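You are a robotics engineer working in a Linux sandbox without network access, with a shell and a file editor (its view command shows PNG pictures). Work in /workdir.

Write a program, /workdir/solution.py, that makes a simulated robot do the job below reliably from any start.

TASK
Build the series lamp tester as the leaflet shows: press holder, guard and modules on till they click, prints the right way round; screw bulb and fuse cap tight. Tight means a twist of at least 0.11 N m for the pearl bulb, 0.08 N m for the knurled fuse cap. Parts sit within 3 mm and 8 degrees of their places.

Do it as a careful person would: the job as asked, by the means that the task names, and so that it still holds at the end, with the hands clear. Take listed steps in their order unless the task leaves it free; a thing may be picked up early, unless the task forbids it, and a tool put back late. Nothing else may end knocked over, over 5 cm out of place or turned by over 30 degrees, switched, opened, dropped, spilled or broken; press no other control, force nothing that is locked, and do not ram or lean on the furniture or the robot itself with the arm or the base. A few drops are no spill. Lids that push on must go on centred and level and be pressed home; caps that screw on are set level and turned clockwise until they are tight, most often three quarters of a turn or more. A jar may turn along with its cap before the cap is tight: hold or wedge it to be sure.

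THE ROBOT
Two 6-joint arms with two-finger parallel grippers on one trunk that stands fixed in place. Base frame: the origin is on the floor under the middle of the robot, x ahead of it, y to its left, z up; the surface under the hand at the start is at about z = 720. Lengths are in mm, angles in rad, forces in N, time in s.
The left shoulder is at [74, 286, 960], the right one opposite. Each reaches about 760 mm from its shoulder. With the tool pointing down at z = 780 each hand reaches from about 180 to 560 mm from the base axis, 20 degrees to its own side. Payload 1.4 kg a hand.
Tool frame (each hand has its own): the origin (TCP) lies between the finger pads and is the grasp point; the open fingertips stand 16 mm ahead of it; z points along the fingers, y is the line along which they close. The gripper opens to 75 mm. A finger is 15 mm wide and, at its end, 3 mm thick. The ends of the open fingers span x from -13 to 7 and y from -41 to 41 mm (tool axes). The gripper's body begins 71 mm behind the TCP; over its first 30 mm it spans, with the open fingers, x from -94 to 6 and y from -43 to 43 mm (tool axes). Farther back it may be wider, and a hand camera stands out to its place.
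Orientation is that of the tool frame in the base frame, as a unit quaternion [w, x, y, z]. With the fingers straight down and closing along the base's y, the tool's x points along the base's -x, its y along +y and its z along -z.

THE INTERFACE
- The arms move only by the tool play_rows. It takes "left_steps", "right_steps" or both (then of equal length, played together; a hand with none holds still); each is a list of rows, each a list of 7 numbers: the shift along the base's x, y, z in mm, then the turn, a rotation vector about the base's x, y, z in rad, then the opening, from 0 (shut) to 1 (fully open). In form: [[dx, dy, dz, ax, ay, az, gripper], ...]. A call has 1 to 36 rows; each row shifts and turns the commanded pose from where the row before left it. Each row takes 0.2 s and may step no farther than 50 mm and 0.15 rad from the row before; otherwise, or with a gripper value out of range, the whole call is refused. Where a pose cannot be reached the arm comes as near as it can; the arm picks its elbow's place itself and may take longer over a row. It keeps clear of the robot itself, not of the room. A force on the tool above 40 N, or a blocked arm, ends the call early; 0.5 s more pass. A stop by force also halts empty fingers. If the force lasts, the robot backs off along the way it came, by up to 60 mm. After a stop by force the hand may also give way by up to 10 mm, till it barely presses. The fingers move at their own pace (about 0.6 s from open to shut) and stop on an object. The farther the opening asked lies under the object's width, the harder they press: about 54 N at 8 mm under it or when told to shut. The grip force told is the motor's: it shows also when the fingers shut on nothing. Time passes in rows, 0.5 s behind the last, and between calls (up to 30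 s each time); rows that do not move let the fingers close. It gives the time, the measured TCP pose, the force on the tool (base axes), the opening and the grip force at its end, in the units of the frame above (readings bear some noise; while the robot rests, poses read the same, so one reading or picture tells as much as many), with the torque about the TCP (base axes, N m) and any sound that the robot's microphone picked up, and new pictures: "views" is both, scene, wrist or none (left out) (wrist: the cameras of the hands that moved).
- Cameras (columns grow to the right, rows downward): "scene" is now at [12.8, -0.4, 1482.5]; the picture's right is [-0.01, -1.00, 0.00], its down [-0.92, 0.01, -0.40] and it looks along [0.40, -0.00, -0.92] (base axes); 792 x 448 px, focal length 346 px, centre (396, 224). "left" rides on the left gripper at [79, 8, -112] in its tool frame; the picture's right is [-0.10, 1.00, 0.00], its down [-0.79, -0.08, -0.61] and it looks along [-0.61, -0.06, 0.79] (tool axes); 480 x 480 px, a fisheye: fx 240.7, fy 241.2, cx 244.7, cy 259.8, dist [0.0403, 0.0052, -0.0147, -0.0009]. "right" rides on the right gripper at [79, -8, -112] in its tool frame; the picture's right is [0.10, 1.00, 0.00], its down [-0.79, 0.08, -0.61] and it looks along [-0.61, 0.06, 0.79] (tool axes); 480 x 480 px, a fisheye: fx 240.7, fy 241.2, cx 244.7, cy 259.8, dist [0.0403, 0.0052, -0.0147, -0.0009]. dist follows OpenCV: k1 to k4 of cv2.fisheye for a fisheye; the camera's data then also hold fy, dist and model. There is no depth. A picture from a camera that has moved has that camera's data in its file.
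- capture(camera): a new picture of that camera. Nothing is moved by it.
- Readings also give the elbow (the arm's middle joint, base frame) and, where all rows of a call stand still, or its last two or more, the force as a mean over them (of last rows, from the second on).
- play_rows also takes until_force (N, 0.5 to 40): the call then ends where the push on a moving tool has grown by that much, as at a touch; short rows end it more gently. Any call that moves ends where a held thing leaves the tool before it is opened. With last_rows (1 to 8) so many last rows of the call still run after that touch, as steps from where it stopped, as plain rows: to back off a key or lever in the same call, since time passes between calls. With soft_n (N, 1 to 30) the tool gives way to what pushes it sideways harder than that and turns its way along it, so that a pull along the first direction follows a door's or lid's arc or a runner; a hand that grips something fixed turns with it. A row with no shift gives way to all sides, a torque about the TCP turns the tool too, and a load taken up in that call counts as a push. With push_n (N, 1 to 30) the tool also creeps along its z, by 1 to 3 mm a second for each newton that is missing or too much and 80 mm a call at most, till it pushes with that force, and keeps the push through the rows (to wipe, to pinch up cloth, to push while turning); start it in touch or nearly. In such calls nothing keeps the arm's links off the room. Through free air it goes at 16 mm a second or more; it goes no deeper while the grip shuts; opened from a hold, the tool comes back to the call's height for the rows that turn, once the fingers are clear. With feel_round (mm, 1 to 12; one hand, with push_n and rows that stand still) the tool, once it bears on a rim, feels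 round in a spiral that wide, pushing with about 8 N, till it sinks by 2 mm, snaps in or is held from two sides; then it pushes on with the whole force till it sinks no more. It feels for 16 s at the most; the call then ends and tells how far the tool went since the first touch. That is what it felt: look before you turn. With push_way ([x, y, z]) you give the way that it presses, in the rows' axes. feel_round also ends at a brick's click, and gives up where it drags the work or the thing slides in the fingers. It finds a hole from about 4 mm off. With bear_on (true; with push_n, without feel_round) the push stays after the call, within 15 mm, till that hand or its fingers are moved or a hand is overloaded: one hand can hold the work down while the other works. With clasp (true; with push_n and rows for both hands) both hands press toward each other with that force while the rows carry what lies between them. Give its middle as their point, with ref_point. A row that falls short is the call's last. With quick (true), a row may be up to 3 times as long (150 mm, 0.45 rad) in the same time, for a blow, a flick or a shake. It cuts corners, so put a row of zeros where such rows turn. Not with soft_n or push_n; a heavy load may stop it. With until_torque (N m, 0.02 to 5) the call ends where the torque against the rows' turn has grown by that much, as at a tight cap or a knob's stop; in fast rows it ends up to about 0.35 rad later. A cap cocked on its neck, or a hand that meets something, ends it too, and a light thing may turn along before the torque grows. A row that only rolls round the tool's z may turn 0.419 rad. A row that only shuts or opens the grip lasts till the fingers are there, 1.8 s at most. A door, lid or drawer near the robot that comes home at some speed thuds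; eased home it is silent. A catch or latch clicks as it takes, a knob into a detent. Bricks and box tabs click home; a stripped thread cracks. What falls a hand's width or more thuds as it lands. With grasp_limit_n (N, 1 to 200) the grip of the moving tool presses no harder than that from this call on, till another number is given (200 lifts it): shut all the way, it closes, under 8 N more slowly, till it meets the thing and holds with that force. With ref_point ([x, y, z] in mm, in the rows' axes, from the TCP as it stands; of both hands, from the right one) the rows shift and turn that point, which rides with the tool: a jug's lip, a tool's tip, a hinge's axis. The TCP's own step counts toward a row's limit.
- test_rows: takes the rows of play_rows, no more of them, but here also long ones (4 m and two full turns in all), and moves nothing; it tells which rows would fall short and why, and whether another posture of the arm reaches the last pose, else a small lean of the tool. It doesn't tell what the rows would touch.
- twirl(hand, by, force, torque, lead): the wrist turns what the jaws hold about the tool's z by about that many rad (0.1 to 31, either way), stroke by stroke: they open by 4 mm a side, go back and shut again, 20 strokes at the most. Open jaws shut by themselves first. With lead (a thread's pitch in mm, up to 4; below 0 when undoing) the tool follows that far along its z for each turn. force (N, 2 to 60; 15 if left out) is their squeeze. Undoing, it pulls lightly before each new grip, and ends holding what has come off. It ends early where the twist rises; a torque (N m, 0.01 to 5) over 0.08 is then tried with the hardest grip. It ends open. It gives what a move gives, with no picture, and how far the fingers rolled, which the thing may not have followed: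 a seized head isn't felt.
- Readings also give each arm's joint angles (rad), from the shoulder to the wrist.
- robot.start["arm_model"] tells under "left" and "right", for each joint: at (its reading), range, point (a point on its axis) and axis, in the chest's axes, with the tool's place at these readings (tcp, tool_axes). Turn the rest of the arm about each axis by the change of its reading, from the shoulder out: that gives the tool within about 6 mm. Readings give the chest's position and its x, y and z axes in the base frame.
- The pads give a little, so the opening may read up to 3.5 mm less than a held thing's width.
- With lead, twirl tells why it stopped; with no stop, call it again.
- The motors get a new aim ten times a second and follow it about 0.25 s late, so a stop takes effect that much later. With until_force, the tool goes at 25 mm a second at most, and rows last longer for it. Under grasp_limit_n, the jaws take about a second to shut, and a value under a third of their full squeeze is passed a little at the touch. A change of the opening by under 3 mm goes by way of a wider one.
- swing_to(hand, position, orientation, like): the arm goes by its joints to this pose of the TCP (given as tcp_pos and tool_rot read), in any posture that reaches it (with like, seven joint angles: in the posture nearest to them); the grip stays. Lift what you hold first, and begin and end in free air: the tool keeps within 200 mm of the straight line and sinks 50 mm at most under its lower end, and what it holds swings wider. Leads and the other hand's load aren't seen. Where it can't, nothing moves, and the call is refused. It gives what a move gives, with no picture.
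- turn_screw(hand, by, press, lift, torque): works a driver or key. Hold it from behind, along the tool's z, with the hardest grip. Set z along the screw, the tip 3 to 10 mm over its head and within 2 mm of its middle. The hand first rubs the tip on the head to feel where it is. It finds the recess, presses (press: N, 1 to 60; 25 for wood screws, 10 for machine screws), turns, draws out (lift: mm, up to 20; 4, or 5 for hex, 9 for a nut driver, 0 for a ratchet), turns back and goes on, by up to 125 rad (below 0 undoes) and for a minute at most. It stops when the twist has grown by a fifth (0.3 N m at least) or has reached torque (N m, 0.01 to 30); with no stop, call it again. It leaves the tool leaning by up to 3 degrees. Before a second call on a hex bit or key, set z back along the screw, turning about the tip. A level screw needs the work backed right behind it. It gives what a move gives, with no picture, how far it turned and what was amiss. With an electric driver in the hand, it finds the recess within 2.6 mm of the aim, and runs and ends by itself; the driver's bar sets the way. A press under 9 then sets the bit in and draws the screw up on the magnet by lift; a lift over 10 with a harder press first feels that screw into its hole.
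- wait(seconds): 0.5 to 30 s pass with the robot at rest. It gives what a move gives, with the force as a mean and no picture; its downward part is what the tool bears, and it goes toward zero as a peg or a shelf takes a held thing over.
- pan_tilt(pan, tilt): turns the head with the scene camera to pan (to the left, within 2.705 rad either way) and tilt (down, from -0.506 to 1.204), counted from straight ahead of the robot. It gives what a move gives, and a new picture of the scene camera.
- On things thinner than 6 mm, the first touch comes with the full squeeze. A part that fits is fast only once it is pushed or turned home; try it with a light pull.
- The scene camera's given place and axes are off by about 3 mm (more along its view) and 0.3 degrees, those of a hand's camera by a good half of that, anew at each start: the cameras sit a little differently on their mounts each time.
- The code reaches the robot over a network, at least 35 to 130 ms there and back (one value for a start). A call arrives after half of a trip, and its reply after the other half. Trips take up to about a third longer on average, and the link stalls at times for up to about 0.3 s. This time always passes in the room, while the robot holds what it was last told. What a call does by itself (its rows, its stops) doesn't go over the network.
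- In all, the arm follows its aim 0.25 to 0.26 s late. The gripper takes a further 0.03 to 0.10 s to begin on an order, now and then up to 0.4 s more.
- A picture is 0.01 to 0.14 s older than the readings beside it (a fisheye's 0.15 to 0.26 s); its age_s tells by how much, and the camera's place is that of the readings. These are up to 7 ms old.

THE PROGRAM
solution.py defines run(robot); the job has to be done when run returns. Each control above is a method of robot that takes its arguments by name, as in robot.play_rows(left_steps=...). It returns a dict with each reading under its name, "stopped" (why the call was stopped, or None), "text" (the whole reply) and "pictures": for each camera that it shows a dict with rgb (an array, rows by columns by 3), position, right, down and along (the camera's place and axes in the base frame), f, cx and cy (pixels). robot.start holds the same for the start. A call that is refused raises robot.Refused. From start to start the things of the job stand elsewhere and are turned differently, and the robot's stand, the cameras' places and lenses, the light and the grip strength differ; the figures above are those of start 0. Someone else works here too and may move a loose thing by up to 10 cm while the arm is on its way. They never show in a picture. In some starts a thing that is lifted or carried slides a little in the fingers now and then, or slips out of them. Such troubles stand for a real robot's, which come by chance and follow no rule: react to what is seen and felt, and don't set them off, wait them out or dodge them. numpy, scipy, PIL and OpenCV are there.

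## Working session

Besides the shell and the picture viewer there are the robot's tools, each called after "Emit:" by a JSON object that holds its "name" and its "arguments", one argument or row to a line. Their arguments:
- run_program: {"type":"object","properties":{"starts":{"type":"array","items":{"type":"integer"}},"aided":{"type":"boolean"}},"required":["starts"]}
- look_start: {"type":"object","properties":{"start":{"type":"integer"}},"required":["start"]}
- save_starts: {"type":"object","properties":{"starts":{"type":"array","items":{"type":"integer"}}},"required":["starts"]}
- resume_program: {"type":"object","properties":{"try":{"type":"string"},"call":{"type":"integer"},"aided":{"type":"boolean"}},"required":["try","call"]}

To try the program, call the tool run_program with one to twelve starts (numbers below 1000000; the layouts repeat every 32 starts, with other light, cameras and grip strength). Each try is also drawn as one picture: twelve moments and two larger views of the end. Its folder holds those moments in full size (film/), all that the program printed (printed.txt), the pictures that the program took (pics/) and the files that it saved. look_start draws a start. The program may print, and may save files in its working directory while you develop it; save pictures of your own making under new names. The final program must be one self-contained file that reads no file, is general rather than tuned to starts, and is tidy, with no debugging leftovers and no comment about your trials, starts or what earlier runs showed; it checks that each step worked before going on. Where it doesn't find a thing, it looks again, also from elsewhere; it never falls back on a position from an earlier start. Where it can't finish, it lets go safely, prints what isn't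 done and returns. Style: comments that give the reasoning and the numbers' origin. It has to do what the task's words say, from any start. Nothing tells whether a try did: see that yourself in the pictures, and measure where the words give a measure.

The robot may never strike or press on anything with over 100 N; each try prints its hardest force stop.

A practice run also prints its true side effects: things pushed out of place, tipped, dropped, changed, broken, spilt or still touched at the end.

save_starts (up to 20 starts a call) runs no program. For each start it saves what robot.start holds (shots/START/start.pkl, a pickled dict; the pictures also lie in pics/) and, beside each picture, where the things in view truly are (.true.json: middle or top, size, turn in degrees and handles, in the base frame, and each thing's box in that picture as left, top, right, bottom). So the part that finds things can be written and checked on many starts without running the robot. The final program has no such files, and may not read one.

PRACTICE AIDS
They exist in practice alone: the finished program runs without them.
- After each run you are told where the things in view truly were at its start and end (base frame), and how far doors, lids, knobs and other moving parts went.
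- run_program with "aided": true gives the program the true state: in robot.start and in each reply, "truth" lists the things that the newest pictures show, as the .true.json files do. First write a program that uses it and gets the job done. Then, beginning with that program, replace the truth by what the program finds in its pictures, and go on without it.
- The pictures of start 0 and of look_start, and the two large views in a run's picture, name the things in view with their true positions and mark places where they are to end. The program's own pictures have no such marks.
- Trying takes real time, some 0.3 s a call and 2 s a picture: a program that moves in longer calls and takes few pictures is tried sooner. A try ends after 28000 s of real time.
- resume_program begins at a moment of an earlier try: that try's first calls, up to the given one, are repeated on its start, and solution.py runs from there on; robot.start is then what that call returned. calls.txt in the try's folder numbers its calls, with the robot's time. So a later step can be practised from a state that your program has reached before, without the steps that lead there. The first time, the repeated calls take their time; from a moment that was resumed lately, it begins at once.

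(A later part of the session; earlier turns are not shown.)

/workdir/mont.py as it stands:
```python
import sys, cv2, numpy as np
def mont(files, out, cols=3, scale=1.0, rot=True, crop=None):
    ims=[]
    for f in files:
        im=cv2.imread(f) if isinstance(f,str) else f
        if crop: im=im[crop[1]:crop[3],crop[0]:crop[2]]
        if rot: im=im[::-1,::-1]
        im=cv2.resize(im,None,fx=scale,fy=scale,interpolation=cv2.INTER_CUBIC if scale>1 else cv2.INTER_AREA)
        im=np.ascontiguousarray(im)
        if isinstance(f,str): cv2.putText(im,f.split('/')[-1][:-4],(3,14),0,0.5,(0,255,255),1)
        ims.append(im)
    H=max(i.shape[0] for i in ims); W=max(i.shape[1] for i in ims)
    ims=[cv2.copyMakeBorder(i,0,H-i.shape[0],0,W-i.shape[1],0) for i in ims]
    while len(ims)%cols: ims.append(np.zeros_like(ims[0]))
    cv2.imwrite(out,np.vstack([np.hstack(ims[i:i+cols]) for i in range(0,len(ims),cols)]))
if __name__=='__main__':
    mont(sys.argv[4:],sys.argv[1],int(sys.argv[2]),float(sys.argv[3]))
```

```bash
cd /workdir && cat src/p7*.py src/p8*.py
```

```text
# ---------------------------------------------------------------------------------- planning

PAD_MIDDLE = np.array([1.5, 0, 10.5])       # 5.5 mm from a finger's end and from both its edges
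SPARE = 14.                                 # by how much the fingers open wider than a part
REGRIP = 3.                                 # the cost of setting a part down and taking it anew


def gripper_points():
    """Points on the shut gripper, in the tool's frame; the fourth column is -1 or 1 on a finger.

    The fingers, the camera and the wrist's motor were measured in the other hand's pictures.
    """
    points = [(x, side * y, z, side) for side in (-1, 1)
              for z, back in ((16, -4), (9, -10), (2, -16), (-9, -25), (-21, -35), (-40, -55), (-57, -90))
              for x in np.linspace(back, 7, int((7 - back) / (9 - z / 4)) + 2) for y in (0, 3 + (16 - z) * .31)]
    points += [(x, y, z, 0) for x in (-94, -60, -27, 8) for y in (-43, -14, 14, 43) for z in (-71, -101)]
    points += [(x, y, z, 0) for x in (50, 77, 99) for y in (-19, 19) for z in (-111, -133)]
    points += [(x - 44, y, z, 0) for x, y, _ in outline((192,), 40)[0] for z in (-145, -210)]
    return np.array(points)


GRIPPER = gripper_points()
# Away from the fingertips the gripper's shape and place are less sure, so it keeps up to 8 mm more off.
MARGIN = np.clip((9 - GRIPPER[:, 2]) / 8, 0, 8)


def gripper(T, opening):
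    """The gripper's points for an array of tool poses and openings."""
    points = GRIPPER[:, :3] + np.multiply.outer(np.asarray(opening) / 2, np.outer(GRIPPER[:, 3], Y))
    return points @ T[..., :3, :3].swapaxes(-1, -2) + T[..., None, :3, 3]


def clearance(obstacles, points, margin=0):
    """For each set of points: how far it stays from the obstacles and the table."""
    middle = points.mean((0, 1))
    radius = np.linalg.norm(points - middle, axis=-1).max()
    near = [solid for solid in obstacles if solid.distance(middle) < radius + 25]
    return (np.minimum(distance(near, points), points[..., 2] - TABLE) - margin).min(-1)


@lru_cache(None)
def grips(part):
    """The ways to hold a part: tool poses in its frame, its widths there, and their costs.

    The fingers always close across the part's axis, on two flats or on a diameter.
    """
    found = []
    for rank, (low, high, widths) in enumerate(part.holds):
        for quarter, pitch, back in itertools.product(range(max(1, 4 // len(part.symmetry))), np.arange(-30, 30) * np.pi / 30, (0, 5)):
            corner = 5.5 * (abs(np.cos(pitch)) + abs(np.sin(pitch)))
            height = low + corner if abs(pitch) < np.pi / 2 else high - corner
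            # Holding it 5 mm short keeps the fingertips off the table when a thin part lies there.
            grip = turn(Z * quarter * np.pi / 2) @ tool((-back * np.sign(pitch), 0, height), 0, pitch) @ pose(-PAD_MIDDLE)
            width = widths[-1 + quarter % 2]
            if distance(part.shape, gripper(grip, width + 1.5)).min() > 0:
                found.append((grip, width, rank + back / 5))
    return [np.array(column) for column in zip(*found)]


class Planner:
    """Chooses hands, grips, places for a change of grip, and ways through the air."""

    def __init__(self, bench, arms):
        self.bench, self.arms = bench, arms

    def obstacles(self, but):
        return self.bench.fixtures() + self.bench.parts(but)

    def costs(self, arm, part, T, tools, widths, seated=False, least=0):
        """What it costs to hold the part at pose T, for each of its symmetric turns and each tool pose in its frame."""
        tools = T @ part.symmetry[:, None] @ tools
        rise = part.mouth + part.over + 8 if seated else part.sunk + 10
        slack = np.minimum(room(arm.solve(tools)), room(arm.solve(up(tools, rise))))
        tilt, slope = np.arccos(np.clip(-tools[..., 2, 2], -1, 1)), tools[..., 2, 1]
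        # An upright tool sees and feels best, which counts most at the seat; a stretched arm is slow and unsure.
        cost = (2.5 if seated else 1) * tilt ** 2 + 5 * slope ** 2 + (np.maximum(0, .3 - slack) / .2) ** 2
        possible = (slack > .03 + least / 100) & (tilt < 1.15) & (abs(slope) < .4)
        cost[~possible] = np.inf
        if possible.any():
            opening = np.minimum(np.broadcast_to(widths, cost.shape)[possible] + SPARE, OPEN)
            clear = clearance(self.obstacles(part), gripper(tools[possible], opening), MARGIN)
            cost[possible] += np.where(clear > least, (np.maximum(0, 1.5 - clear) / 2) ** 2, np.inf)
        return cost

    def grip_costs(self, part, T, seated=False):
        """The costs for each arm, symmetric turn and grip."""
        tools, widths, own = grips(part)
        return np.array([self.costs(arm, part, T, tools, widths, seated) + own / 2 for arm in self.arms])

    def stops(self, part, tumbled):
        """Poses on free places of the table, in easy reach, at which the part could be set down."""
        places = grid(range(280, 521, 20), range(-460, 461, 20), TABLE).reshape(-1, 3)
        places = places[distance(self.obstacles(part), places + 8 * Z) > 60]
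        spots = {tuple(min(places, key=lambda place: np.hypot(place[0] - 340, place[1] - y))) for y in (-300, -120, 0, 120, 300)}
        return [pose(spot) @ turn(Z * yaw) @ rest for spot in sorted(spots) for rest in part.rests()[:None if tumbled else 1]
                for yaw in np.radians(np.arange(0, 360 / (len(part.symmetry) if abs(rest[2, 2]) > .99 else 1), 30))]

    def prospects(self, part, tumbled):
        """The stops, the cost of getting the part home from each, and the same for each arm and grip
        by way of a stop and straight.  A print can be read only on an upright part, so one that has
        a print goes straight home only from there.
        """
        stops = self.stops(part, tumbled)
        at_stops = np.array([self.grip_costs(part, T).min(1) for T in stops])
        straight = self.grip_costs(part, self.bench.seat(part), seated=True).min(1)
        ready = np.array([upright(T) or not part.light for T in stops])[:, None, None]
        by_stop = np.full_like(straight, np.inf)
        for _ in range(4):
            from_stops = REGRIP + (at_stops + np.minimum(by_stop, np.where(ready, straight, np.inf))).min((1, 2))
            by_stop = (at_stops + from_stops[:, None, None]).min(0)
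        return stops, from_stops, by_stop, straight

    def pick(self, part):
        """The arm, the tool's pose in the part's frame, and the part's width, for picking it up."""
        T = self.bench.loose[part]
        _, _, onward, straight = self.prospects(part, not upright(T))
        if upright(T) or not part.light:
            onward = np.minimum(onward, straight)
        total = self.grip_costs(part, T) + onward[:, None]
        if np.isinf(total.min()):
            raise Trouble(f'no grip gets the {part.name} home from where it is')
        arm, spin, grip = np.unravel_index(total.argmin(), total.shape)
        return self.arms[arm], part.symmetry[spin] @ grips(part)[0][grip], grips(part)[1][grip]

    def destination(self, arm, tumbled):
        """Where the held part goes next: its pose, and whether that is its seat."""
        part, grip = arm.part, inv(arm.held)[None]
        stops, onward, _, _ = self.prospects(part, tumbled)
        options = [(T, False, cost) for T, cost in zip(stops, onward) if np.isfinite(cost)]
        options += [(self.bench.seat(part), True, 0)] * (not (tumbled and part.light))
        # The true grip is a little off the planned one; fingertips that touch down early do no harm.
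        total = np.array([self.costs(arm, part, T, grip, arm.gripped, seated, -3)[:, 0] + cost for T, seated, cost in options])
        if not np.isfinite(total).any():
            raise Trouble(f'the {part.name} cannot be set down with this grip')
        option, spin = np.unravel_index(total.argmin(), total.shape)
        return options[option][0] @ part.symmetry[spin], options[option][1]

    def stroke(self, part, longest):
        """The arm, grip, width and falling angles of the best stroke on a seated part, of so many 15 degree steps at most."""
        costs = self.grip_costs(part, self.bench.seat(part), seated=True)
        options = []
        for steps in range(min(2, longest), longest + 1):
            worst = np.max([np.roll(costs, k, 1) for k in range(steps + 1)], 0) + 10 / (steps + 1)  # short ones need more regrips
            options.append((worst.min(), steps, np.unravel_index(worst.argmin(), worst.shape)))
        cost, steps, (arm, spin, grip) = min(options)
        if np.isinf(cost):
            raise Trouble(f'no hand can work on the {part.name} in its seat')
        angles = (spin - np.arange(3 * steps + 1) / 3) * 2 * np.pi / len(part.symmetry)
        return self.arms[arm], grips(part)[0][grip], grips(part)[1][grip], angles

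    def route(self, arm, goal):
        """Poses that lead up, across and down to the goal, as low as leaves 20 mm of room on the way across."""
        start, step = arm.pose, gap(goal, arm.pose)
        if np.hypot(*step[:2]) < 20 and np.linalg.norm(step[3:]) < .15:
            return [goal]
        obstacles = self.obstacles(arm.part)
        load = carry(arm.held, hull(arm.part.shape)) if arm.part else np.zeros((0, 3))
        options = []
        for height in np.arange(min(start[2, 3], goal[2, 3]), 1030, 15):
            ends = [arm.raised(T, height - T[2, 3]) if height > T[2, 3] else T for T in (start, goal)]
            if room(arm.solve(np.array(ends))).min() < -.02:
                continue
            way = np.array([ends[0]] + [arm.pose_at(joints) for joints in arm.line(arm.solve(ends[0]), ends[1], .6)])
            points = np.concatenate([gripper(way, max(arm.width, arm.opening)), [carry(T, load) for T in way]], 1)
            clear = clearance(obstacles, points).min()
            options.append((min(clear, 20) - height / 100, ends))
            if clear >= 20:
                break
        if not options:
            raise Trouble('a pose is out of reach')
        return max(options, key=lambda option: option[0])[1] + [goal]


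# ----------------------------------------------------------------------------------- the job

# For the left hand (x, y, yaw, tilt): between them these views cover its half of the table twice.
OUTLOOKS = ((370, 390, .4, 0), (550, 350, 0, .3), (520, 120, -.3, .3), (370, 90, 0, 0))
CLOSE_LOOK = 55     # this far over a grip, the fingertips are 20 mm or more over any part
SURE = .2


class Job:
    def __init__(self, robot):
        self.bench = Bench()
        self.arms = [Arm(robot, hand, self.bench.rig) for hand in SIDE]
        self.planner = Planner(self.bench, self.arms)
        self.out = list(self.arms)          # the arms that are not parked
        self.surveys = 0
        self.tumbled = False                # whether the held part was not upright when it was taken
        self.fast = None                    # the last part that clicked or came tight

    def park(self, but=None):
        for arm in [arm for arm in self.out if arm is not but]:
            arm.move(*self.planner.route(arm, tool((300, 400 * SIDE[arm.hand], 960))))
            self.out.remove(arm)

    def travel(self, arm, goal):
        self.park(but=arm)
        self.out = [arm]
        arm.move(*self.planner.route(arm, goal))

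    def look(self, arm):
        """A picture, with the held part masked out, and the case's pose in it if that shows."""
        self.bench.rig.age(arm.hand)
        view = arm.look()
        masked = view.without(placed(arm.part.shape, arm.pose @ arm.held), 6) if arm.part else view
        case = self.bench.track(masked, 'case', .15)
        view.camera = masked.camera
        return view, case

    def survey(self, wanted):
        """Finds everything anew.  From the second time on, the wanted part may have tumbled."""
        bench, views = self.bench, []
        shift = rot(Z * 2.4 * self.surveys) @ X * 25 * (self.surveys > 0)       # other views each time
        for arm in self.arms:
            side = SIDE[arm.hand]
            for x, y, yaw, tilt in OUTLOOKS:
                self.travel(arm, arm.raised(tool(shift + (x, y * side, 930), yaw * side, tilt), 50 if arm.part else 0))
                bench.rig.age(arm.hand)
                view = arm.look()
                views.append(view.without(placed(arm.part.shape, arm.pose @ arm.held), 6) if arm.part else view)
        self.park()
        self.surveys += 1
        in_seat, in_hand = bench.entered(wanted), any(arm.part for arm in self.arms)
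        bench.loose = {wanted: bench.loose[wanted]} if in_seat else {}
        bench.find_landmarks(views)
        if 'case' not in bench.found:
            raise Trouble('the case is not to be seen')
        if in_seat:
            bench.loose[wanted] = up(bench.seat(wanted), 2)
        # Big parts come first, so that their edges are not taken for small ones.
        for part in sorted(PARTS, key=lambda part: -np.ptp(hull(part.shape), axis=0).prod()):
            if part not in bench.fitted and not (part is wanted and (in_seat or in_hand)):
                sure, T = bench.search(views, part)
                if sure < SURE and part is wanted and self.surveys > 1:
                    sure, T = bench.search(views, part, tumbled=True)
                #@ dbg('survey', part, T, f'{sure:.2f}')
                if sure > SURE / 2:
                    bench.loose[part] = T

    def approach(self, part):
        """Brings a hand over the part and finds it there, or within the 10 cm by which it may have been moved."""
        bench = self.bench
        if part not in bench.loose:
            raise Trouble(f'the {part.name} is not to be seen')
        arm, grip, width = self.planner.pick(part)
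        for _ in range(5):
            expected, looker = bench.loose[part], arm
            arm.opening = OPEN
            self.travel(arm, arm.raised(expected @ grip, CLOSE_LOOK))
            view, _ = self.look(arm)
            place = carry(expected, part.middle)
            for reach in (40, 140):
                sure, T = bench.search([view], part, not upright(expected), place, reach)
                #@ dbg('close', part, T, f'{sure:.2f} reach {reach}')
                if sure > SURE:
                    break
            else:
                bench.let_down.append((part, expected[:3, 3]))
                raise Trouble(f'the {part.name} is not where it was')
            bench.loose[part] = bench.turn_right(view, part, T) if part.light and upright(T) else T
            #@ part.light and dbg('print', part, bench.loose[part], f'{bench.contrast(view, part, bench.loose[part]):.2f}')
            arm, grip, width = self.planner.pick(part)
            if arm is looker and np.linalg.norm(carry(T, part.middle) - place) < 25:
                return arm, grip, width
        raise Trouble(f'the {part.name} cannot be pinned down')

    def fetch(self, part):
        bench = self.bench
        arm, grip, width = self.approach(part)
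        T = bench.loose[part]
        arm.opening = width + SPARE
        self.travel(arm, arm.raised(T @ grip, CLOSE_LOOK))
        arm.move(up(T @ grip, 10), T @ grip, pace=.5, free=False)
        view = arm.look()
        found = fit(view, part.shape, T, doubt([2, 2, 1.5, .01, .01, .03]), scenery=bench.fixtures(), spacing=2)
        #@ dbg('at', part, found.pose, f'{found.score:.2f}/{found.count} moved {g6(gap(found.pose, T))} arm off {g6(gap(arm.pose, found.pose @ grip))}')
        if found.score < .5:
            raise Trouble(f'the {part.name} is not between the fingers')
        arm.land(found.pose @ grip, 1.8)
        held = inv(arm.pose) @ found.pose
        arm.set_fingers(0, grasp_limit_n=part.squeeze)
        #@ dbg('width', None, None, arm.hand, arm.width, 'tilt', round(np.degrees(np.arccos(-arm.pose[2, 2]))), 'held off', g6(gap(held, inv(grip))))
        if not -4.5 < arm.width - width < 2:                # the pads give by up to 3.5 mm
            arm.set_fingers(width + SPARE)
            raise Trouble(f'the fingers did not close on the {part.name}')
        arm.part, arm.held, arm.gripped = part, held, arm.width
        self.tumbled = not upright(T)
        del bench.loose[part]
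        arm.move(up(arm.pose, part.sunk + 10), pace=.4)

    def inspect(self, arm, view):
        """Measures how the held part sits in the fingers.

        A picture tells little along its line of sight, so there the old figure stands unless the part has clearly slid.
        """
        guess, shape, scenery = arm.pose @ arm.held, arm.part.shape, self.bench.fixtures()
        sight = unit(guess[:3, 3] - view.camera[:3, 3])
        cov = doubt([2, 2, 2, .015, .015, .015])
        cov[:3, :3] -= np.outer(sight, sight) * (2 ** 2 - .3 ** 2)
        found = fit(view, shape, guess, cov, (5, 3, 2, 2), scenery=scenery, spacing=2)
        if found.score < .8:
            cov = doubt([5, 2, 5, .02, .15, .02], arm.pose[:3, :3])
            slid = best_fit(view, shape, guess, cov, [up(guess, -drop) for drop in (0, 5, 10)], scenery)
            found = slid if slid.score > found.score + .1 else found
        #@ dbg('in hand', None, None, f'{found.score:.2f}/{found.count} {g6(gap(found.pose, guess))}')
        if found.score < .4:
            raise Trouble(f'the {arm.part.name} does not show in the fingers')
        arm.held = inv(arm.pose) @ found.pose
        return sight

    def let_go(self, arm, T):
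        """Leaves the held part at pose T and lifts the hand off it."""
        part = arm.part
        arm.push(0)
        arm.set_fingers(arm.gripped + SPARE)
        self.bench.loose[part] = T
        arm.move(up(arm.pose, 8), arm.raised(arm.pose, CLOSE_LOOK), pace=.6)

    def set_down(self, arm, T):
        self.travel(arm, arm.raised(T @ inv(arm.held), 25))
        self.inspect(arm, self.look(arm)[0])
        goal = T @ inv(arm.held)
        arm.move(up(goal, 8), up(goal, -4), pace=.3, free=False)    # the soft arm makes a newton of those 4 mm
        self.let_go(arm, T)

    def insert(self, arm, T):
        """Puts the held part into its mouth.  It hovers 3 mm over that till a picture shows it in line, then goes down."""
        bench, part = self.bench, arm.part
        in_case = inv(bench.rig.landmark('case')) @ T
        hover, stuck = part.mouth + part.over + 3, False
        self.travel(arm, arm.raised(T @ inv(arm.held), hover + 22))
        for attempt in range(24):
            view, case = self.look(arm)
            if case is None:
                raise Trouble('the case is not where it was')
            sight, seat = self.inspect(arm, view), case @ in_case
            offset = gap(arm.pose @ arm.held, seat)
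            #@ dbg('STUCK' if stuck else 'offset', part, arm.pose @ arm.held, g6(offset))
            if stuck and abs(offset[2] - part.mouth) < 4:
                # It stands on the rim, and that tells how far along the line of sight it is.
                arm.held = inv(arm.pose) @ pose(sight * (part.mouth - offset[2]) / sight[2]) @ arm.pose @ arm.held
            goal = seat @ inv(arm.held)
            if stuck:
                arm.move(up(arm.pose, 4), pace=.5, free=False)
                hover, stuck = min(hover, max(offset[2], part.mouth) + 3), False
            elif abs(offset[2] - hover) < 3 and np.all(abs(offset[:2]) < part.play + attempt / 40):
                self.go_in(arm, goal)
                stuck = not arm.clicked and gap(arm.pose, goal)[2] > part.mouth - 4
                #@ dbg('went', None, None, g6(gap(arm.pose, goal)))
                if not stuck:
                    return goal
                continue
            arm.land(up(goal, hover), .6 * part.play)
        arm.move(up(arm.pose, 10), free=False)
        raise Trouble(f'the {part.name} does not go into its mouth')

    def go_in(self, arm, goal):
        """Aims 11 mm under the mouth, which makes some 3 N if the part stands on the rim; then it is shaken."""
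        part = arm.part
        arm.clicked = False
        arm.move(up(goal, part.mouth - 11), pace=.3, free=False)
        if not arm.clicked and gap(arm.pose, goal)[2] > part.mouth - 4:
            #@ dbg('shake', None, None, g6(gap(arm.pose, goal)))
            arm.shake(up(goal, part.mouth - 11))

    def press_home(self, arm):
        """The catches take some 12 N.  At 35 N the robot would stop by itself."""
        for force in (8, 14, 20):
            if not arm.clicked:
                arm.push(force)
                #@ dbg('push', None, None, force, arm.clicked, arm.pose[2, 3].round(1))
        return arm.clicked

    def deliver(self, arm):
        part = arm.part
        T, seated = self.planner.destination(arm, self.tumbled)
        if not seated:
            return self.set_down(arm, T)
        goal = self.insert(arm, T)
        start = part.thread[0] * part.thread[1] if part.thread else 0
        if not arm.clicked:
            arm.move(up(goal, start - 3), pace=.3, free=False)
        if part.press and self.press_home(arm):
            self.fast = part
        self.let_go(arm, up(self.bench.seat(part), start))
        self.check(arm, part)

    def check(self, arm, part):
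        """Measures how deep the part sits in its mouth.  If it is home and fast, it counts as fitted."""
        bench = self.bench
        view, case = self.look(arm)
        if case is None:
            raise Trouble('the case is not where it was')
        seat = case @ pose(part.seat)
        found = best_fit(view, part.shape, seat, doubt([.4, .4, 8, .004, .004, .01]),
                         [up(seat, height) for height in np.arange(0, part.mouth + 1, 4)], bench.fixtures())
        del bench.loose[part]
        #@ dbg('check', part, found.pose, f'{found.score:.2f}/{found.count} {g6(gap(found.pose, seat))}')
        if found.score < .5:
            raise Trouble(f'the {part.name} is not in its mouth')
        height = gap(found.pose, seat)[2]
        if height < 1.5 and (self.fast is part or not (part.press or part.thread)):
            bench.fitted.append(part)
        else:
            bench.loose[part] = up(bench.seat(part), height)

    def press(self, part):
        """Presses a part that is in its mouth home, with the fingertips on its rim."""
        arm, grip, width, angles = self.planner.stroke(part, 0)
        grip = up(turn(Z * angles[0]) @ grip, part.press[0] - part.holds[0][0])
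        arm.opening = width - part.press[1]
        self.travel(arm, arm.raised(self.bench.loose[part] @ grip, 30))
        self.check(arm, part)
        if self.bench.entered(part):
            goal = self.bench.loose[part] @ grip
            arm.land(up(goal, 4), .8)
            arm.clicked = False
            arm.move(up(goal, -4), pace=.3, free=False)
            self.press_home(arm)
            self.fast = part                # clicked, or so firmly pressed that it must have done so before
            arm.push(0)
            arm.move(arm.raised(arm.pose, 40), pace=.6)
            self.check(arm, part)

    def screw(self, part):
        """Turns the part clockwise about the upright, stroke by stroke, till a fresh grip meets the twist at once."""
        bench = self.bench
        pitch, turns, twist, squeeze = part.thread
        arm, grip, width, angles = self.planner.stroke(part, 7)
        arm.opening = width + SPARE
        self.travel(arm, arm.raised(bench.loose[part] @ turn(Z * angles[0]) @ grip, CLOSE_LOOK))
        self.check(arm, part)
        if not bench.entered(part):
            return
        seat, height = bench.seat(part), bench.over_seat(part)

        def arc(angles, height):
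            return arm.solve(np.array([up(seat, height) @ turn(Z * angle) @ grip for angle in angles]))
        arm.move(*(up(seat, height + rise) @ turn(Z * angles[0]) @ grip for rise in (10, 0)), pace=.5)
        for _ in range(int((turns + 1.5) * 2 * np.pi / np.ptp(angles))):
            arm.set_fingers(0, grasp_limit_n=squeeze)
            if not -4.5 < arm.width - width < 2:
                arm.set_fingers(width + SPARE)
                raise Trouble(f'the fingers did not close on the {part.name}')
            before = arm.pose
            ran_free = arm.follow(arc(angles[1:], height - 2), free=False, until_torque=twist)
            turned = -yaw_of(arm.pose @ inv(before))
            #@ dbg('stroke', part, None, ran_free, round(turned, 2), 'of', np.ptp(angles).round(2), 'h', round(height, 1), 'w', arm.width, arm.reading[arm.hand + '_grip_force'], arm.reading[arm.hand + '_ft_torque'])
            arm.set_fingers(width + SPARE)
            if not ran_free and turned < .5:
                self.fast = part
                break
            height = max(0, height - pitch * turned / 2 / np.pi)
            arm.follow(arc(angles[angles > angles[0] - turned][::-1], height))
        arm.move(up(arm.pose, 8), arm.raised(arm.pose, CLOSE_LOOK), pace=.6)
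        self.check(arm, part)

    def install(self, part):
        """Takes the next step for the part, whatever state it is in, till it is fitted."""
        for _ in range(12):
            holders = [arm for arm in self.arms if arm.part]
            if holders:
                self.deliver(holders[0])
            elif not self.bench.entered(part):
                self.fetch(part)
            elif part.thread:
                self.screw(part)
            else:
                self.press(part)
            if part in self.bench.fitted:
                return
        raise Trouble(f'the {part.name} does not get home')

    def build(self):
        for part in PARTS:
            for attempt in range(6):
                try:
                    if attempt or not self.surveys:
                        self.survey(part)
                    self.install(part)
                    print(f'the {part.name} is fitted')
                    break
                except Trouble as trouble:
                    print(f'{trouble}; looking again')
            else:
                return


def run(robot):
    job = Job(robot)
    job.build()
    job.park()
```

```bash
cd /workdir; cat go.sh; cat dev/wrap.py; cat src/build.py; cat dev/u.py
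```

```text
#!/bin/sh
# builds, freezes a copy and points solution.py at it; $1 = extra arguments of trial()
cd /workdir && python3 src/build.py && cp dev/sol.py dev/sol_s.py && cat > solution.py <<EOT
import os, sys; os.environ['OPENBLAS_NUM_THREADS']='1'; sys.path.insert(0,'/workdir/dev')
import sol_s, wrap
def run(robot): wrap.trial(sol_s,robot,$1)
EOT
"dev wrapper: logs calls (with truth) while the program itself never sees the truth"
import pickle,time,cv2,sys,os
class Proxy:
    def __init__(s,robot):
        s._r=robot; s.Refused=robot.Refused; s.log=[]; s.truth={}; s.tag=''; s.t0=time.time(); s.extra=lambda:{}
        s.start=s._note('start',{},robot.start)
    def _note(s,fn,kw,r):
        for t in r.get('truth') or []: s.truth[t['name']]=t
        d={k:v for k,v in r.items() if k not in('pictures','arm_model','text')}
        hand=next((h for h in('left','right') if h+'_steps' in kw),None)
        notes=[l for l in r.get('text','').split('\n') if not l.startswith(('time_s','left','right','chest','head','stops so far'))]
        d.update(tag=s.tag,hand=hand,fn=fn,kw=kw,notes=notes,wall=time.time()-s.t0,cpu=time.process_time(),**s.extra())
        d['pictures']={c:dict(p,rgb=cv2.imencode('.png',p['rgb'])[1]) for c,p in (r.get('pictures') or {}).items() if fn!='start'}
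        s.log.append(d); s.last=d
        if fn!='start' and (r.get('stopped') or notes): print(f'   [{len(s.log)-1} {s.tag}]',r.get('stopped'),notes)
        return {k:v for k,v in r.items() if k!='truth'}
    def play_rows(s,**kw): return s._note('play_rows',kw,s._r.play_rows(**kw))
    def save(s): pickle.dump(s.log,open('log.pkl','wb'))
TN={'voltmeter':'voltmeter','switch':'switch module','outlet':'outlet module','fuse':'beige fuse','fuse cap':'knurled fuse cap','lamp holder':'lamp holder','bulb':'pearl bulb','guard':'bulb guard'}
def trial(sol,robot,only=None,body=None,cheat=False):
    "runs the job with logging; prints the estimates against the truth (in the case's frame)"
    import numpy as np, functools, traceback
    np.set_printoptions(linewidth=200,suppress=True,precision=2); cv2.setNumThreads(1)
    out=sys.stdout; sys.stdout=open('dbg.txt','w',buffering=1)
    if isinstance(only,dict): only=only.get(int(os.getcwd().split('start')[-1]))
    if isinstance(only,str): only=[p.name for i,p in enumerate(sol.PARTS) if str(i) in only]
    r=Proxy(robot); job=sol.Job(r); b=job.bench
    r.extra=lambda:dict(rig=b.rig.state.copy(),held={a.hand:(a.part.name,a.held) for a in job.arms if a.part},fitted=[p.name for p in b.fitted],loose={p.name:T for p,T in b.loose.items()},shade=b.table_shade)
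    def dbg(what,part,T,*a):
        s=''
        t=part and r.truth.get(TN[part.name]); c=r.truth.get('tester case')
        if t and c:
            R=sol.rot(sol.Z*np.radians(c['yaw']+90)); p=R.T@(np.array([*t['centre'][:2],t['foot_top_z'][0]])-[*c['centre'][:2],770])
            s=f"| true {(p-part.seat).round(0)} yaw {(t['yaw']-c['yaw']+180)%360-180:.0f} tilt {t['tilt']}"
            if T is not None and what in('survey','close','print','at'):
                E=sol.inv(b.rig.landmark('case'))@T; s=f"| err {(E[:3,3]-p).round(1)} yaw {(np.degrees(sol.yaw_of(E))-t['yaw']+c['yaw']+180)%360-180:.0f} tilt {np.degrees(np.arccos(min(1,E[2,2]))):.0f}/{t['tilt']}"
        print(f"{len(r.log)-1} t{r.last['time_s']:.0f} {what}",part.name if part else '',*a,s,flush=True)
    sol.dbg=dbg
    if cheat:
        real=b.search
        def search(views,part,*a,**k):
            t=r.truth.get(TN[part.name]); c=r.truth.get('tester case')
            if len(views)==1 or job.surveys>1 or not t: return real(views,part,*a,**k)
            C=sol.pose([*c['centre'][:2],770],sol.rot(sol.Z*np.radians(c['yaw']+90)))
            return .9,b.rig.landmark('case')@sol.inv(C)@sol.pose([*t['centre'][:2],t['foot_top_z'][0]],sol.rot(sol.Z*np.radians(t['yaw']+90)))
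        b.search=search
    for name in 'survey approach fetch set_down insert go_in press_home let_go check press screw'.split():
        def wrap(f,name=name):
            def g(*a,**k):
                old=r.tag; r.tag=name
                try: return f(*a,**k)
                finally: r.tag=old
            return g
        setattr(job,name,wrap(getattr(job,name)))
    try:
        if body: body(job,r)
        elif only:
            job.survey(sol.PARTS[0])
            for p in sol.PARTS:
                if p.name in only:
                    for k in range(2):
                        try:
                            if k: job.survey(p)
                            job.install(p); break
                        except sol.Trouble as e: print('TROUBLE',e)
        else: job.build()
        job.park()
    except Exception: traceback.print_exc(file=sys.stdout)
    finally:
        print('DONE',len(b.fitted),'sim',r.last['time_s'],'wall',round(time.time()-r.t0),'cpu',round(time.process_time())); r.save()
        sys.stdout=out; print('fitted',len(b.fitted))
"lines that begin with '#@ ' are debug lines: live in dev/sol.py, stripped from dev/final.py"
import glob,re
s=''.join(open(f).read() for f in sorted(glob.glob('/workdir/src/p*.py'))).rstrip()+'\n'
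open('/workdir/dev/final.py','w').write(re.sub(r'(?m)^ *#@ .*\n','',s))
open('/workdir/dev/sol.py','w').write(re.sub(r'(?m)^( *)#@ ',r'\1',s)+'''
def dbg(*a): pass
def g6(g): return f"{g[:3].round(1)} {np.degrees(g[3:]).round(1)}"
''')
import sys,pickle,glob,time; sys.path.insert(0,'/workdir')
from mont import mont
from sol import *
np.set_printoptions(linewidth=200,suppress=True,precision=2)
def load(run):
    log=pickle.load(open(f'/workdir/runs/{run}/log.pkl','rb'))
    for d in log:
        for c,p in d['pictures'].items(): p['rgb']=cv2.imdecode(p['rgb'],1)
    return log
def qread(d,h):
    w,x,y,z=d[h+'_tool_rot']; return inverse(h,pose(d[h+'_tcp_pos'],Rotation.from_quat([x,y,z,w]).as_matrix()))
def mkview(d,rig,h=None):
    h=h or d['hand']; return View(d['pictures'][h],h,qread(d,h),max(14,d[h+'_grip_width']),rig)
TN={'voltmeter':'voltmeter','switch':'switch module','outlet':'outlet module','fuse':'beige fuse','fuse cap':'knurled fuse cap','lamp holder':'lamp holder','bulb':'pearl bulb','guard':'bulb guard','case':'tester case','left pad':'lamp parts pad','right pad':'module pad','leaflet':'lamp tester leaflet'}
PN={p.name:p for p in PARTS}
def truths(log):
    T={}
    for d in log:
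        for t in d.get('truth') or []: T.setdefault(t['name'],t)
    return {k:T[n] for k,n in TN.items() if n in T}
def tpose(n,t):
    R=rot(Z*np.radians(t['yaw']+90)); c=t['centre'][:2]
    if n=='case': return pose(c+[770],R)
    if 'pad' in n: return pose(c+[t['foot_top_z'][1]],R)
    if n=='leaflet': return pose(c+[720],R)@pose([-96,0,0])
    return pose(c+[t['foot_top_z'][0]],R)
def fmt(g): return f"{g[:3].round(1)} {np.degrees(g[3:]).round(1)}"
def draw(view,items,scale=2,box=None,g=.7):
    im=cv2.resize((255*(view.lens['rgb'][...,::-1]/255.)**g).astype(np.uint8),None,fx=scale,fy=scale,interpolation=cv2.INTER_CUBIC)
    for shape,T in items:
        p=view.edges(shape,T)[1]
        for q,m in zip(p,view.sees(p)):
            if np.all(abs(q)<2000): cv2.circle(im,tuple(int(a) for a in np.round(((q+.5)*scale-.5)*16)),10,(0,255,255) if m else (255,0,0),-1,cv2.LINE_AA,4)
    if box:
        c=np.round((p.min(0)+p.max(0))/2*scale).astype(int); r=int(box*scale)
        im=cv2.copyMakeBorder(im,r,r,r,r,0)[max(0,c[1]):max(0,c[1])+2*r,max(0,c[0]):max(0,c[0])+2*r]
    return im
SURVEYS=sorted(p.split('/')[-1] for p in glob.glob('/workdir/runs/014_*'))+['013_start%d'%k for k in (7,8,10,11,13,24)]
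def survey(run):
    log=load(run); rig=Rig()
    L=[d for d in log if d['tag']=='survey' and d['hand'] in d['pictures']]
    if run<'014': keep=L
    else: keep=[d for d,e in zip(L,L[1:]+[None]) if e is None or e['hand']!=d['hand'] or np.linalg.norm(np.subtract(e[e['hand']+'_tcp_pos'],d[d['hand']+'_tcp_pos']))>30]
    return rig,[mkview(d,rig) for d in keep],truths(log)

def restore(d):
    "bench and view of a logged picture"
    b=Bench(); b.rig.state=d['rig'].copy(); b.rig.cov=b.rig.cov*.01; b.found=list(LANDMARKS); b.table_shade=d['shade']
    b.fitted=[PN[n] for n in d['fitted']]; b.loose={PN[n]:T for n,T in d['loose'].items()}
    return b,mkview(d,b.rig)
def crop(view,items,scale=5,r=55,g=.6,at=None):
    c=view.project(carry(items[0][1],Z*16) if at is None else at); M=np.array([[scale,0,(r-c[0])*scale],[0,scale,(r-c[1])*scale]])
    im=cv2.warpAffine((255*(view.lens['rgb'][...,::-1]/255.)**g).astype(np.uint8),M,(2*r*scale,2*r*scale),flags=cv2.INTER_CUBIC)
    for shape,T in items:
        p=view.edges(shape,T)[1]
        for q,m in zip(p,view.sees(p)):
            if np.all(abs(q)<2000): cv2.circle(im,tuple(int(a) for a in np.round((M@[*q,1])*16)),14,(0,255,255) if m else (255,0,0),-1,cv2.LINE_AA,4)
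    return im
```

```bash
cd /workdir && cat dev/c7.py dev/c8.py; ls dev runs; df -h . | tail -1
```

```text
"seat check: positives and negatives"
from u import *
import os
def cases(run):
    log=load(run); tr={}; out=[]; last={}
    for k,d in enumerate(log):
        now={t['name']:t for t in d.get('truth') or []}; tr.update(now)
        h=d['hand']
        if not d['pictures'] or 'tester case' not in tr or h not in d['pictures'] or 'rig' not in d or d[h+'_grip_force']>3: continue
        b=Bench(); x=d['rig']; b.found=['case']
        if len(x)==21: b.rig.state[:18]=x[:18]; b.rig.state[18:22]=x[18],x[19],770,x[20]
        else: b.rig.state=x.copy()
        if b.rig.state[18]<300: continue
        v=mkview(d,b.rig,h); C=tpose('case',tr['tester case'])
        off={p:(inv(C)@tpose(p.name,tr[TN[p.name]]))[:3,3]-p.seat for p in PARTS if TN[p.name] in tr}
        ins={p:o[2] for p,o in off.items() if np.hypot(*o[:2])<2.5 and o[2]<p.mouth and tr[TN[p.name]]['tilt']<4}
        want=[p for p in PARTS if np.linalg.norm(carry(b.seat(p),2*p.middle)-v.camera[:3,3])<250 and v.sees(v.project(carry(b.seat(p),2*p.middle))) and np.linalg.norm(v.project(carry(b.seat(p),2*p.middle))-[245,200])<130]
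        want=[p for p in want if not(p.name=='fuse' and PN['fuse cap'] in ins or p.name=='lamp holder' and PN['bulb'] in ins or p.name=='bulb' and (PN['guard'] in ins or PN['lamp holder'] not in ins) or p.name=='guard' and PN['bulb'] not in ins)]
        want=[p for p in want if p not in last or np.linalg.norm(v.camera[:3,3]-last[p][0])>20 or last[p][1]!=(p in ins)]
        if not want: continue
        b.fitted=[p for p in ins if ins[p]<2]
        c=fit(v,b.shape('case'),b.rig.landmark('case'),doubt([4,4,4,.01,.01,.01]))
        if c.score<.7: continue
        for p in want:
            last[p]=v.camera[:3,3],p in ins; b.fitted=[q for q in ins if ins[q]<2 and q is not p]
            pix=v.project(grid(range(250,700,10),range(-480,481,10),TABLE))
            shade=d['shade'][h] if d.get('shade') else None
            out.append(dict(run=run,k=k,part=p.name,view=v,seat=c.pose@pose(p.seat),h=ins.get(p),scenery=placed(b.shape('case'),c.pose),shade=shade))
    sh=[mkview(d,Rig(),d['hand']) for d in log[:40] if d['hand'] in d['pictures'] and d['hand']]
    for o in out:
        o['view'].rgb=None
        if o['shade'] is None:
            px=[(v,v.project(grid(range(250,700,10),range(-480,481,10),TABLE))) for v in sh if v.hand==o['view'].hand][:5] or [(v,v.project(grid(range(250,700,10),range(-480,481,10),TABLE))) for v in sh][:5]
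            o['shade']=np.median(np.vstack([sample(v.shades,p)[v.sees(p)] for v,p in px]),0)
    return out
if __name__=='__main__':
    from multiprocessing import Pool
    runs=[p.split('/')[-1] for pat in sys.argv[1:] for p in sorted(glob.glob('/workdir/runs/'+pat)) if os.path.exists(p+'/log.pkl')]
    S=sum(Pool(2).map(cases,runs,1),[]); pickle.dump(S,open('seats.pkl','wb'))
    for p in PARTS: print(p.name,sum(s['part']==p.name and s['h'] is not None for s in S),sum(s['part']==p.name and s['h'] is None for s in S))
from ds import *
S=pickle.load(open('seats.pkl','rb')); b=Bench()
for p in PARTS:
    if sys.argv[1:] and p.name not in sys.argv[1:]: continue
    P,N=[],[]
    for s in S:
        if s['part']!=p.name: continue
        v=wake(s); seat=s['seat']
        f=best_fit(v,p.shape,seat,doubt([.4,.4,8,.004,.004,.01]),[up(seat,h) for h in np.arange(0,p.mouth+1,4)],s['scenery'])
        _,px,n,names=v.edges(p.shape,f.pose,s['scenery']); ok=v.sees(px); m=v.colours(s['shade'])
        way=np.round(np.arctan2(n[:,1],n[:,0])*8/np.pi).astype(int)%8; i=px.round().astype(int).clip(0,479); j=(px-2.5*n).round().astype(int).clip(0,479)
        st=v.strokes[way,i[:,1],i[:,0]]; col=np.array([m[c][y,x] for c,(x,y) in zip(names,j)])
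        h=gap(f.pose,seat)[2]
        (N if s['h'] is None else P).append((f.score,(st*col)[ok].mean(),col[ok].mean(),h-(s['h'] or 0),f.count))
    print(p.name)
    for t,L in(('pos',P),('neg',sorted(N,reverse=True)[:8])): print(' ',t,' | '.join('%.2f %.2f %.2f %.1f %d'%x for x in sorted(L,reverse=t=='neg')[:12]))
dev:
__pycache__
a1.py
a10.py
a11.py
a12.py
a13.py
a14.py
a2.py
a3.py
a4.py
a5.py
a6.py
a7.py
a8.py
a9.py
b1.py
b2.py
b3.py
b4.py
b5.py
b6.py
b7.py
benches.pkl
bot.py
bun.py
bun_bulb.pkl
bun_fuse cap.pkl
bun_fuse.pkl
bun_guard.pkl
bun_lamp holder.pkl
bun_outlet.pkl
bun_switch.pkl
bun_voltmeter.pkl
c1.py
c2.py
c3.py
c4.py
c5.py
c6.py
c7.py
c8.py
cal1.pkl
cmds.py
core.py
ds.pkl
ds.py
e1.py
exp.py
exp2.py
final.py
k.py
parts.py
rigs.pkl
seats.pkl
see.py
sol.py
sol_s.py
t.py
u.py
v.py
wrap.py

runs:
003_start1
004_start1
005_start1
006_start1
006_start12
006_start2
006_start6
007_start1
007_start12
008_start1
008_start12
009_start1
010_start1
010_start2
010_start3
010_start5
011_start1
011_start2
011_start3
011_start5
012_start1
012_start2
012_start23
012_start3
013_start0
013_start10
013_start11
013_start13
013_start14
013_start16
013_start24
013_start25
013_start27
013_start7
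013_start8
013_start9
014_start0
014_start14
014_start16
014_start17
014_start20
014_start25
014_start27
014_start29
014_start3
014_start31
014_start4
014_start9
015_start0
015_start1
015_start2
015_start9
016_start1
016_start2
016_start3
016_start4
017_start2
017_start4
017_start9
/dev/vda        252G  2.7G   79G   4% /
```

```bash
cd /workdir && head -30 dev/c1.py dev/c2.py dev/c3.py dev/c4.py dev/c5.py dev/c6.py dev/ds.py | cut -c1-260
```

```text
==> dev/c1.py <==
from u import *
from multiprocessing import Pool
cv2.setNumThreads(1)
BAD={}
def one(run):
    t0=time.time(); rig,views,tr=survey(run); b=Bench(); b.rig=rig
    if run in BAD: views.pop(BAD[run])
    old=b.sight; line=[]
    def sight(v,n,l=.4):
        f=old(v,n,l); 
        if f.count: line.append(f'{n[:2]}{views.index(v)}:{100*f.score:.0f}')
        return f
    b.sight=sight; b.find_landmarks(views); del b.sight
    D=tpose('case',tr['case'])@inv(rig.landmark('case'))
    print(run,round(time.time()-t0,1),len(b.found),*line,'\n    ',fmt(gap(rig.landmark('case'),tpose('case',tr['case']))),*[n+' '+fmt(gap(D@rig.landmark(n),tpose(n,tr[n]))) for n in b.found[1:] if n in tr])
    return b
if __name__=='__main__':
    pickle.dump(dict(zip(SURVEYS,Pool(2).map(one,SURVEYS))),open('benches.pkl','wb'))

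==> dev/c2.py <==
from u import *
import sol
rigs=pickle.load(open('rigs.pkl','rb'))
case=CASE+[FUSE_TUBE]+[mark(p.hole,p.seat[:2]+(0,),'dark') for p in PARTS if p.hole]
# residuals by side for the pads / leaflet with camera taken from the case in the same picture
R={}
for run in SURVEYS:
    _,views,tr=survey(run); rig=rigs[run]
    for v in views:
        v.camera=rig.camera(v.hand,v.joints); T=tpose('case',tr['case'])
        if v.sees(v.edges(case,T)[1]).mean()<.8: continue
        f=fit(v,case,T,doubt([5,5,5,.02,.02,.02]))
        if f.score<.9: continue
        v.camera=T@inv(f.pose)@v.camera
        for n in ('left pad','right pad'):
            P=tpose(n,tr[n]); pts,px,nr,c=v.edges(PAD,P); m=v.sees(px); pts,px,nr=pts[m],px[m],nr[m]
            if len(px)<60: continue
            off,g=v.nearest_edges(px,nr,np.tile(TONES['pink'],(len(px),1)),5); L=carry(inv(P),pts)
            for k,(ax,s,half) in enumerate(((0,1,92),(0,-1,92),(1,1,82),(1,-1,82))):
                m=(abs(L[:,ax]-s*half)<.01)&(g>8)
                if m.sum()>10:
                    sc=np.sum((v.project(pts[m]+P[:3,ax]*s)-px[m])*nr[m],1); R.setdefault((n,k),[]).append(np.median(off[m]/sc))
for k in sorted(R): print(k,len(R[k]),np.percentile(R[k],[25,50,75]))

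==> dev/c3.py <==
from c1 import *
import cProfile,pstats
B=pickle.load(open('benches.pkl','rb')); run='013_start8'
_,views,tr=survey(run); b=B[run]
for v in views: v.camera=b.rig.camera(v.hand,v.joints)
S=b.busy_spots(views); print(len(S),np.array(S).astype(int).tolist())
b.busy_spots=lambda v:S[10:13]
cProfile.run('b.candidates(views,PARTS)','/tmp/p'); pstats.Stats('/tmp/p').sort_stats('tottime').print_stats(14)

==> dev/c4.py <==
from c1 import *
B=pickle.load(open('benches.pkl','rb'))
def one(run):
    t0=time.time(); _,views,tr=survey(run); b=B[run]
    if run in BAD: views.pop(BAD[run])
    for v in views: v.camera=b.rig.camera(v.hand,v.joints); v.busy
    D=tpose('case',tr['case'])@inv(b.rig.landmark('case')); out=[]
    old=b.spots; N=[]
    def spots(*a): r=old(*a); N.append(len(r)); return r
    b.spots=spots
    for n in ('guard','lamp holder','bulb','voltmeter','outlet','switch','fuse cap','fuse'):
        p=PN[n]; C=b.candidates(views,p); good=bad=None
        for m,T in C:
            W=D@T; d={k:np.linalg.norm(W[:2,3]-t['centre'][:2]) for k,t in tr.items() if k in PN}
            if d[n]<22:
                if not good: good=f'{m[0]:.2f},{m[1]:.2f}'; b.loose[n]=T; ye=np.degrees(gap(W,tpose(n,tr[n]))[5]); good+=f' y{ye:.0f}'*(len(p.width)==2)
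            elif not bad: k=min(d,key=d.get); bad=f'{m[0]:.2f},{m[1]:.2f} '+(k[:5] if d[k]<35 else str(W[:3,3].round().astype(int)))
        out.append(f'{n[-6:]} {good}/{bad};')
    print(run[4:],N,round(time.time()-t0),'\n   ',*out,flush=True)
if __name__=='__main__': Pool(2).map(one,SURVEYS,1)

==> dev/c5.py <==
from c1 import *
B=pickle.load(open('benches.pkl','rb')); ims=[]
for run in ('013_start7','013_start13','013_start16','013_start24','013_start9','013_start27'):
    _,views,tr=survey(run); b=B[run]
    for k in (1,2,5,6):
        v=views[k]; l,r,bl=cv2.split(v.shades-b.table_shade[v.hand])
        ims.append(np.dstack([(v.strokes.max(0)>.5)*255,np.clip(128+l*100,0,255)*.5,np.clip((r-bl)*1500,0,255)]).astype(np.uint8))
mont(ims,'/workdir/v/a.png',6,.66)

==> dev/c6.py <==
"planner on the true layouts"
from u import *
import json
class Fake:
    start={}
def layout(k):
    T={}
    for f in glob.glob(f'/workdir/shots/{k}/pics/*.true.json'):
        d=json.load(open(f))
        for t in (d['things'] if isinstance(d,dict) else d): T.setdefault(t['name'],t)
    for r in glob.glob(f'/workdir/runs/01[34]_start{k}'):
        for n,t in truths(load(r.split('/')[-1])).items(): T.setdefault(TN[n],t)
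    return {k:T[n] for k,n in TN.items() if n in T}
def setup(tr):
    b=Bench(); arms=[]
    for h in SIDE:
        a=Arm.__new__(Arm); a.hand=h; a.rig=b.rig; a.part=None; arms.append(a)
    for n in LANDMARKS:
        if n in tr: b.rig.put(n,tpose(n,tr[n])); b.found.append(n)
    for p in PARTS:
        if p.name in tr: b.loose[p]=tpose(p.name,tr[p.name])
    return b,Planner(b,arms)
tl=lambda T:int(np.degrees(np.arccos(min(1,-T[2,2]))))
def solve(b,pl,p):
    out=''
    for _ in range(5):
        T=b.loose[p]; arm,g,w=pl.pick(p); arm.part=p; arm.held=inv(g); arm.gripped=w; del b.loose[p]
        D,seated=pl.destination(arm,not upright(T)); arm.part=None
        out+=f'{arm.hand[0].upper()}{tl(T@g)}'+('' if tl(T@g)==tl(D@g) else f'>{tl(D@g)}')
        r=min(room(arm.solve(T@g)),room(arm.solve(up(D@g,p.mouth+p.over+8 if seated else 10)))); out+=f'({r:.2f})'*bool(r<.17)

==> dev/ds.py <==
"calibration set: close-ups of upright parts with their true poses"
from u import *
import os
def samples(run):
    log=load(run); out=[]; tr={}; last={}
    for k,d in enumerate(log):
        now={t['name']:t for t in d.get('truth') or []}; tr.update(now)
        if not d['pictures'] or 'tester case' not in tr or d['hand'] not in d['pictures']: continue
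        if d['tag'] in('down','push','turn','screw') or 'rig' not in d: continue
        b=Bench(); x=d['rig']; b.found=['case']
        if len(x)==21:
            b.rig.state[:18]=x[:18]; b.rig.state[18:22]=x[18],x[19],770,x[20]
        else: b.rig.state=x.copy()
        if b.rig.state[18]<300: continue
        b.rig.cov*=.002
        for h in d['pictures']:
            v=mkview(d,b.rig,h); C=tpose('case',tr['tester case'])
            P={p:inv(C)@tpose(p.name,now[TN[p.name]]) for p in PARTS if TN[p.name] in now}
            b.loose={p:b.rig.landmark('case')@T for p,T in P.items()}
            want=[p for p,T in b.loose.items() if now[TN[p.name]]['tilt']==0 and np.linalg.norm(T[:3,3]-v.camera[:3,3])<260 and v.sees(v.project(carry(T,p.middle))) ]
            want=[p for p in want if p not in last or np.linalg.norm(gap(inv(v.camera)@b.loose[p],last[p][0])[:3])>12 or abs(last[p][1]-b.loose[p][2,3])>8]
            if not want: continue
            c=fit(v.without(b.parts()),b.shape('case'),b.rig.landmark('case'),doubt([4,4,4,.01,.01,.01]),(6,4,3,2,2))
            exact=c.score>.85 and c.count>150; K=c.pose if exact else b.rig.landmark('case')
            for p in want:
                last[p]=inv(v.camera)@b.loose[p],b.loose[p][2,3]
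                others=[s for q,T in P.items() if q is not p for s in placed(q.shape,K@T)]
                out.append(dict(run=run,k=k,tag=d['tag'],part=p.name,view=v,T=K@P[p],exact=exact,scenery=placed(CASE[:2]+[FUSE_TUBE],K)+others+([Solid((184,164),-24,0,'pink','',frame=K@pose(P[p][:3,3]*[1,1,0]-34*Z))] if p.name=='fuse' and P[p][2,3]<-35 else []
    for o in out: o['view'].rgb=None
    return out
```

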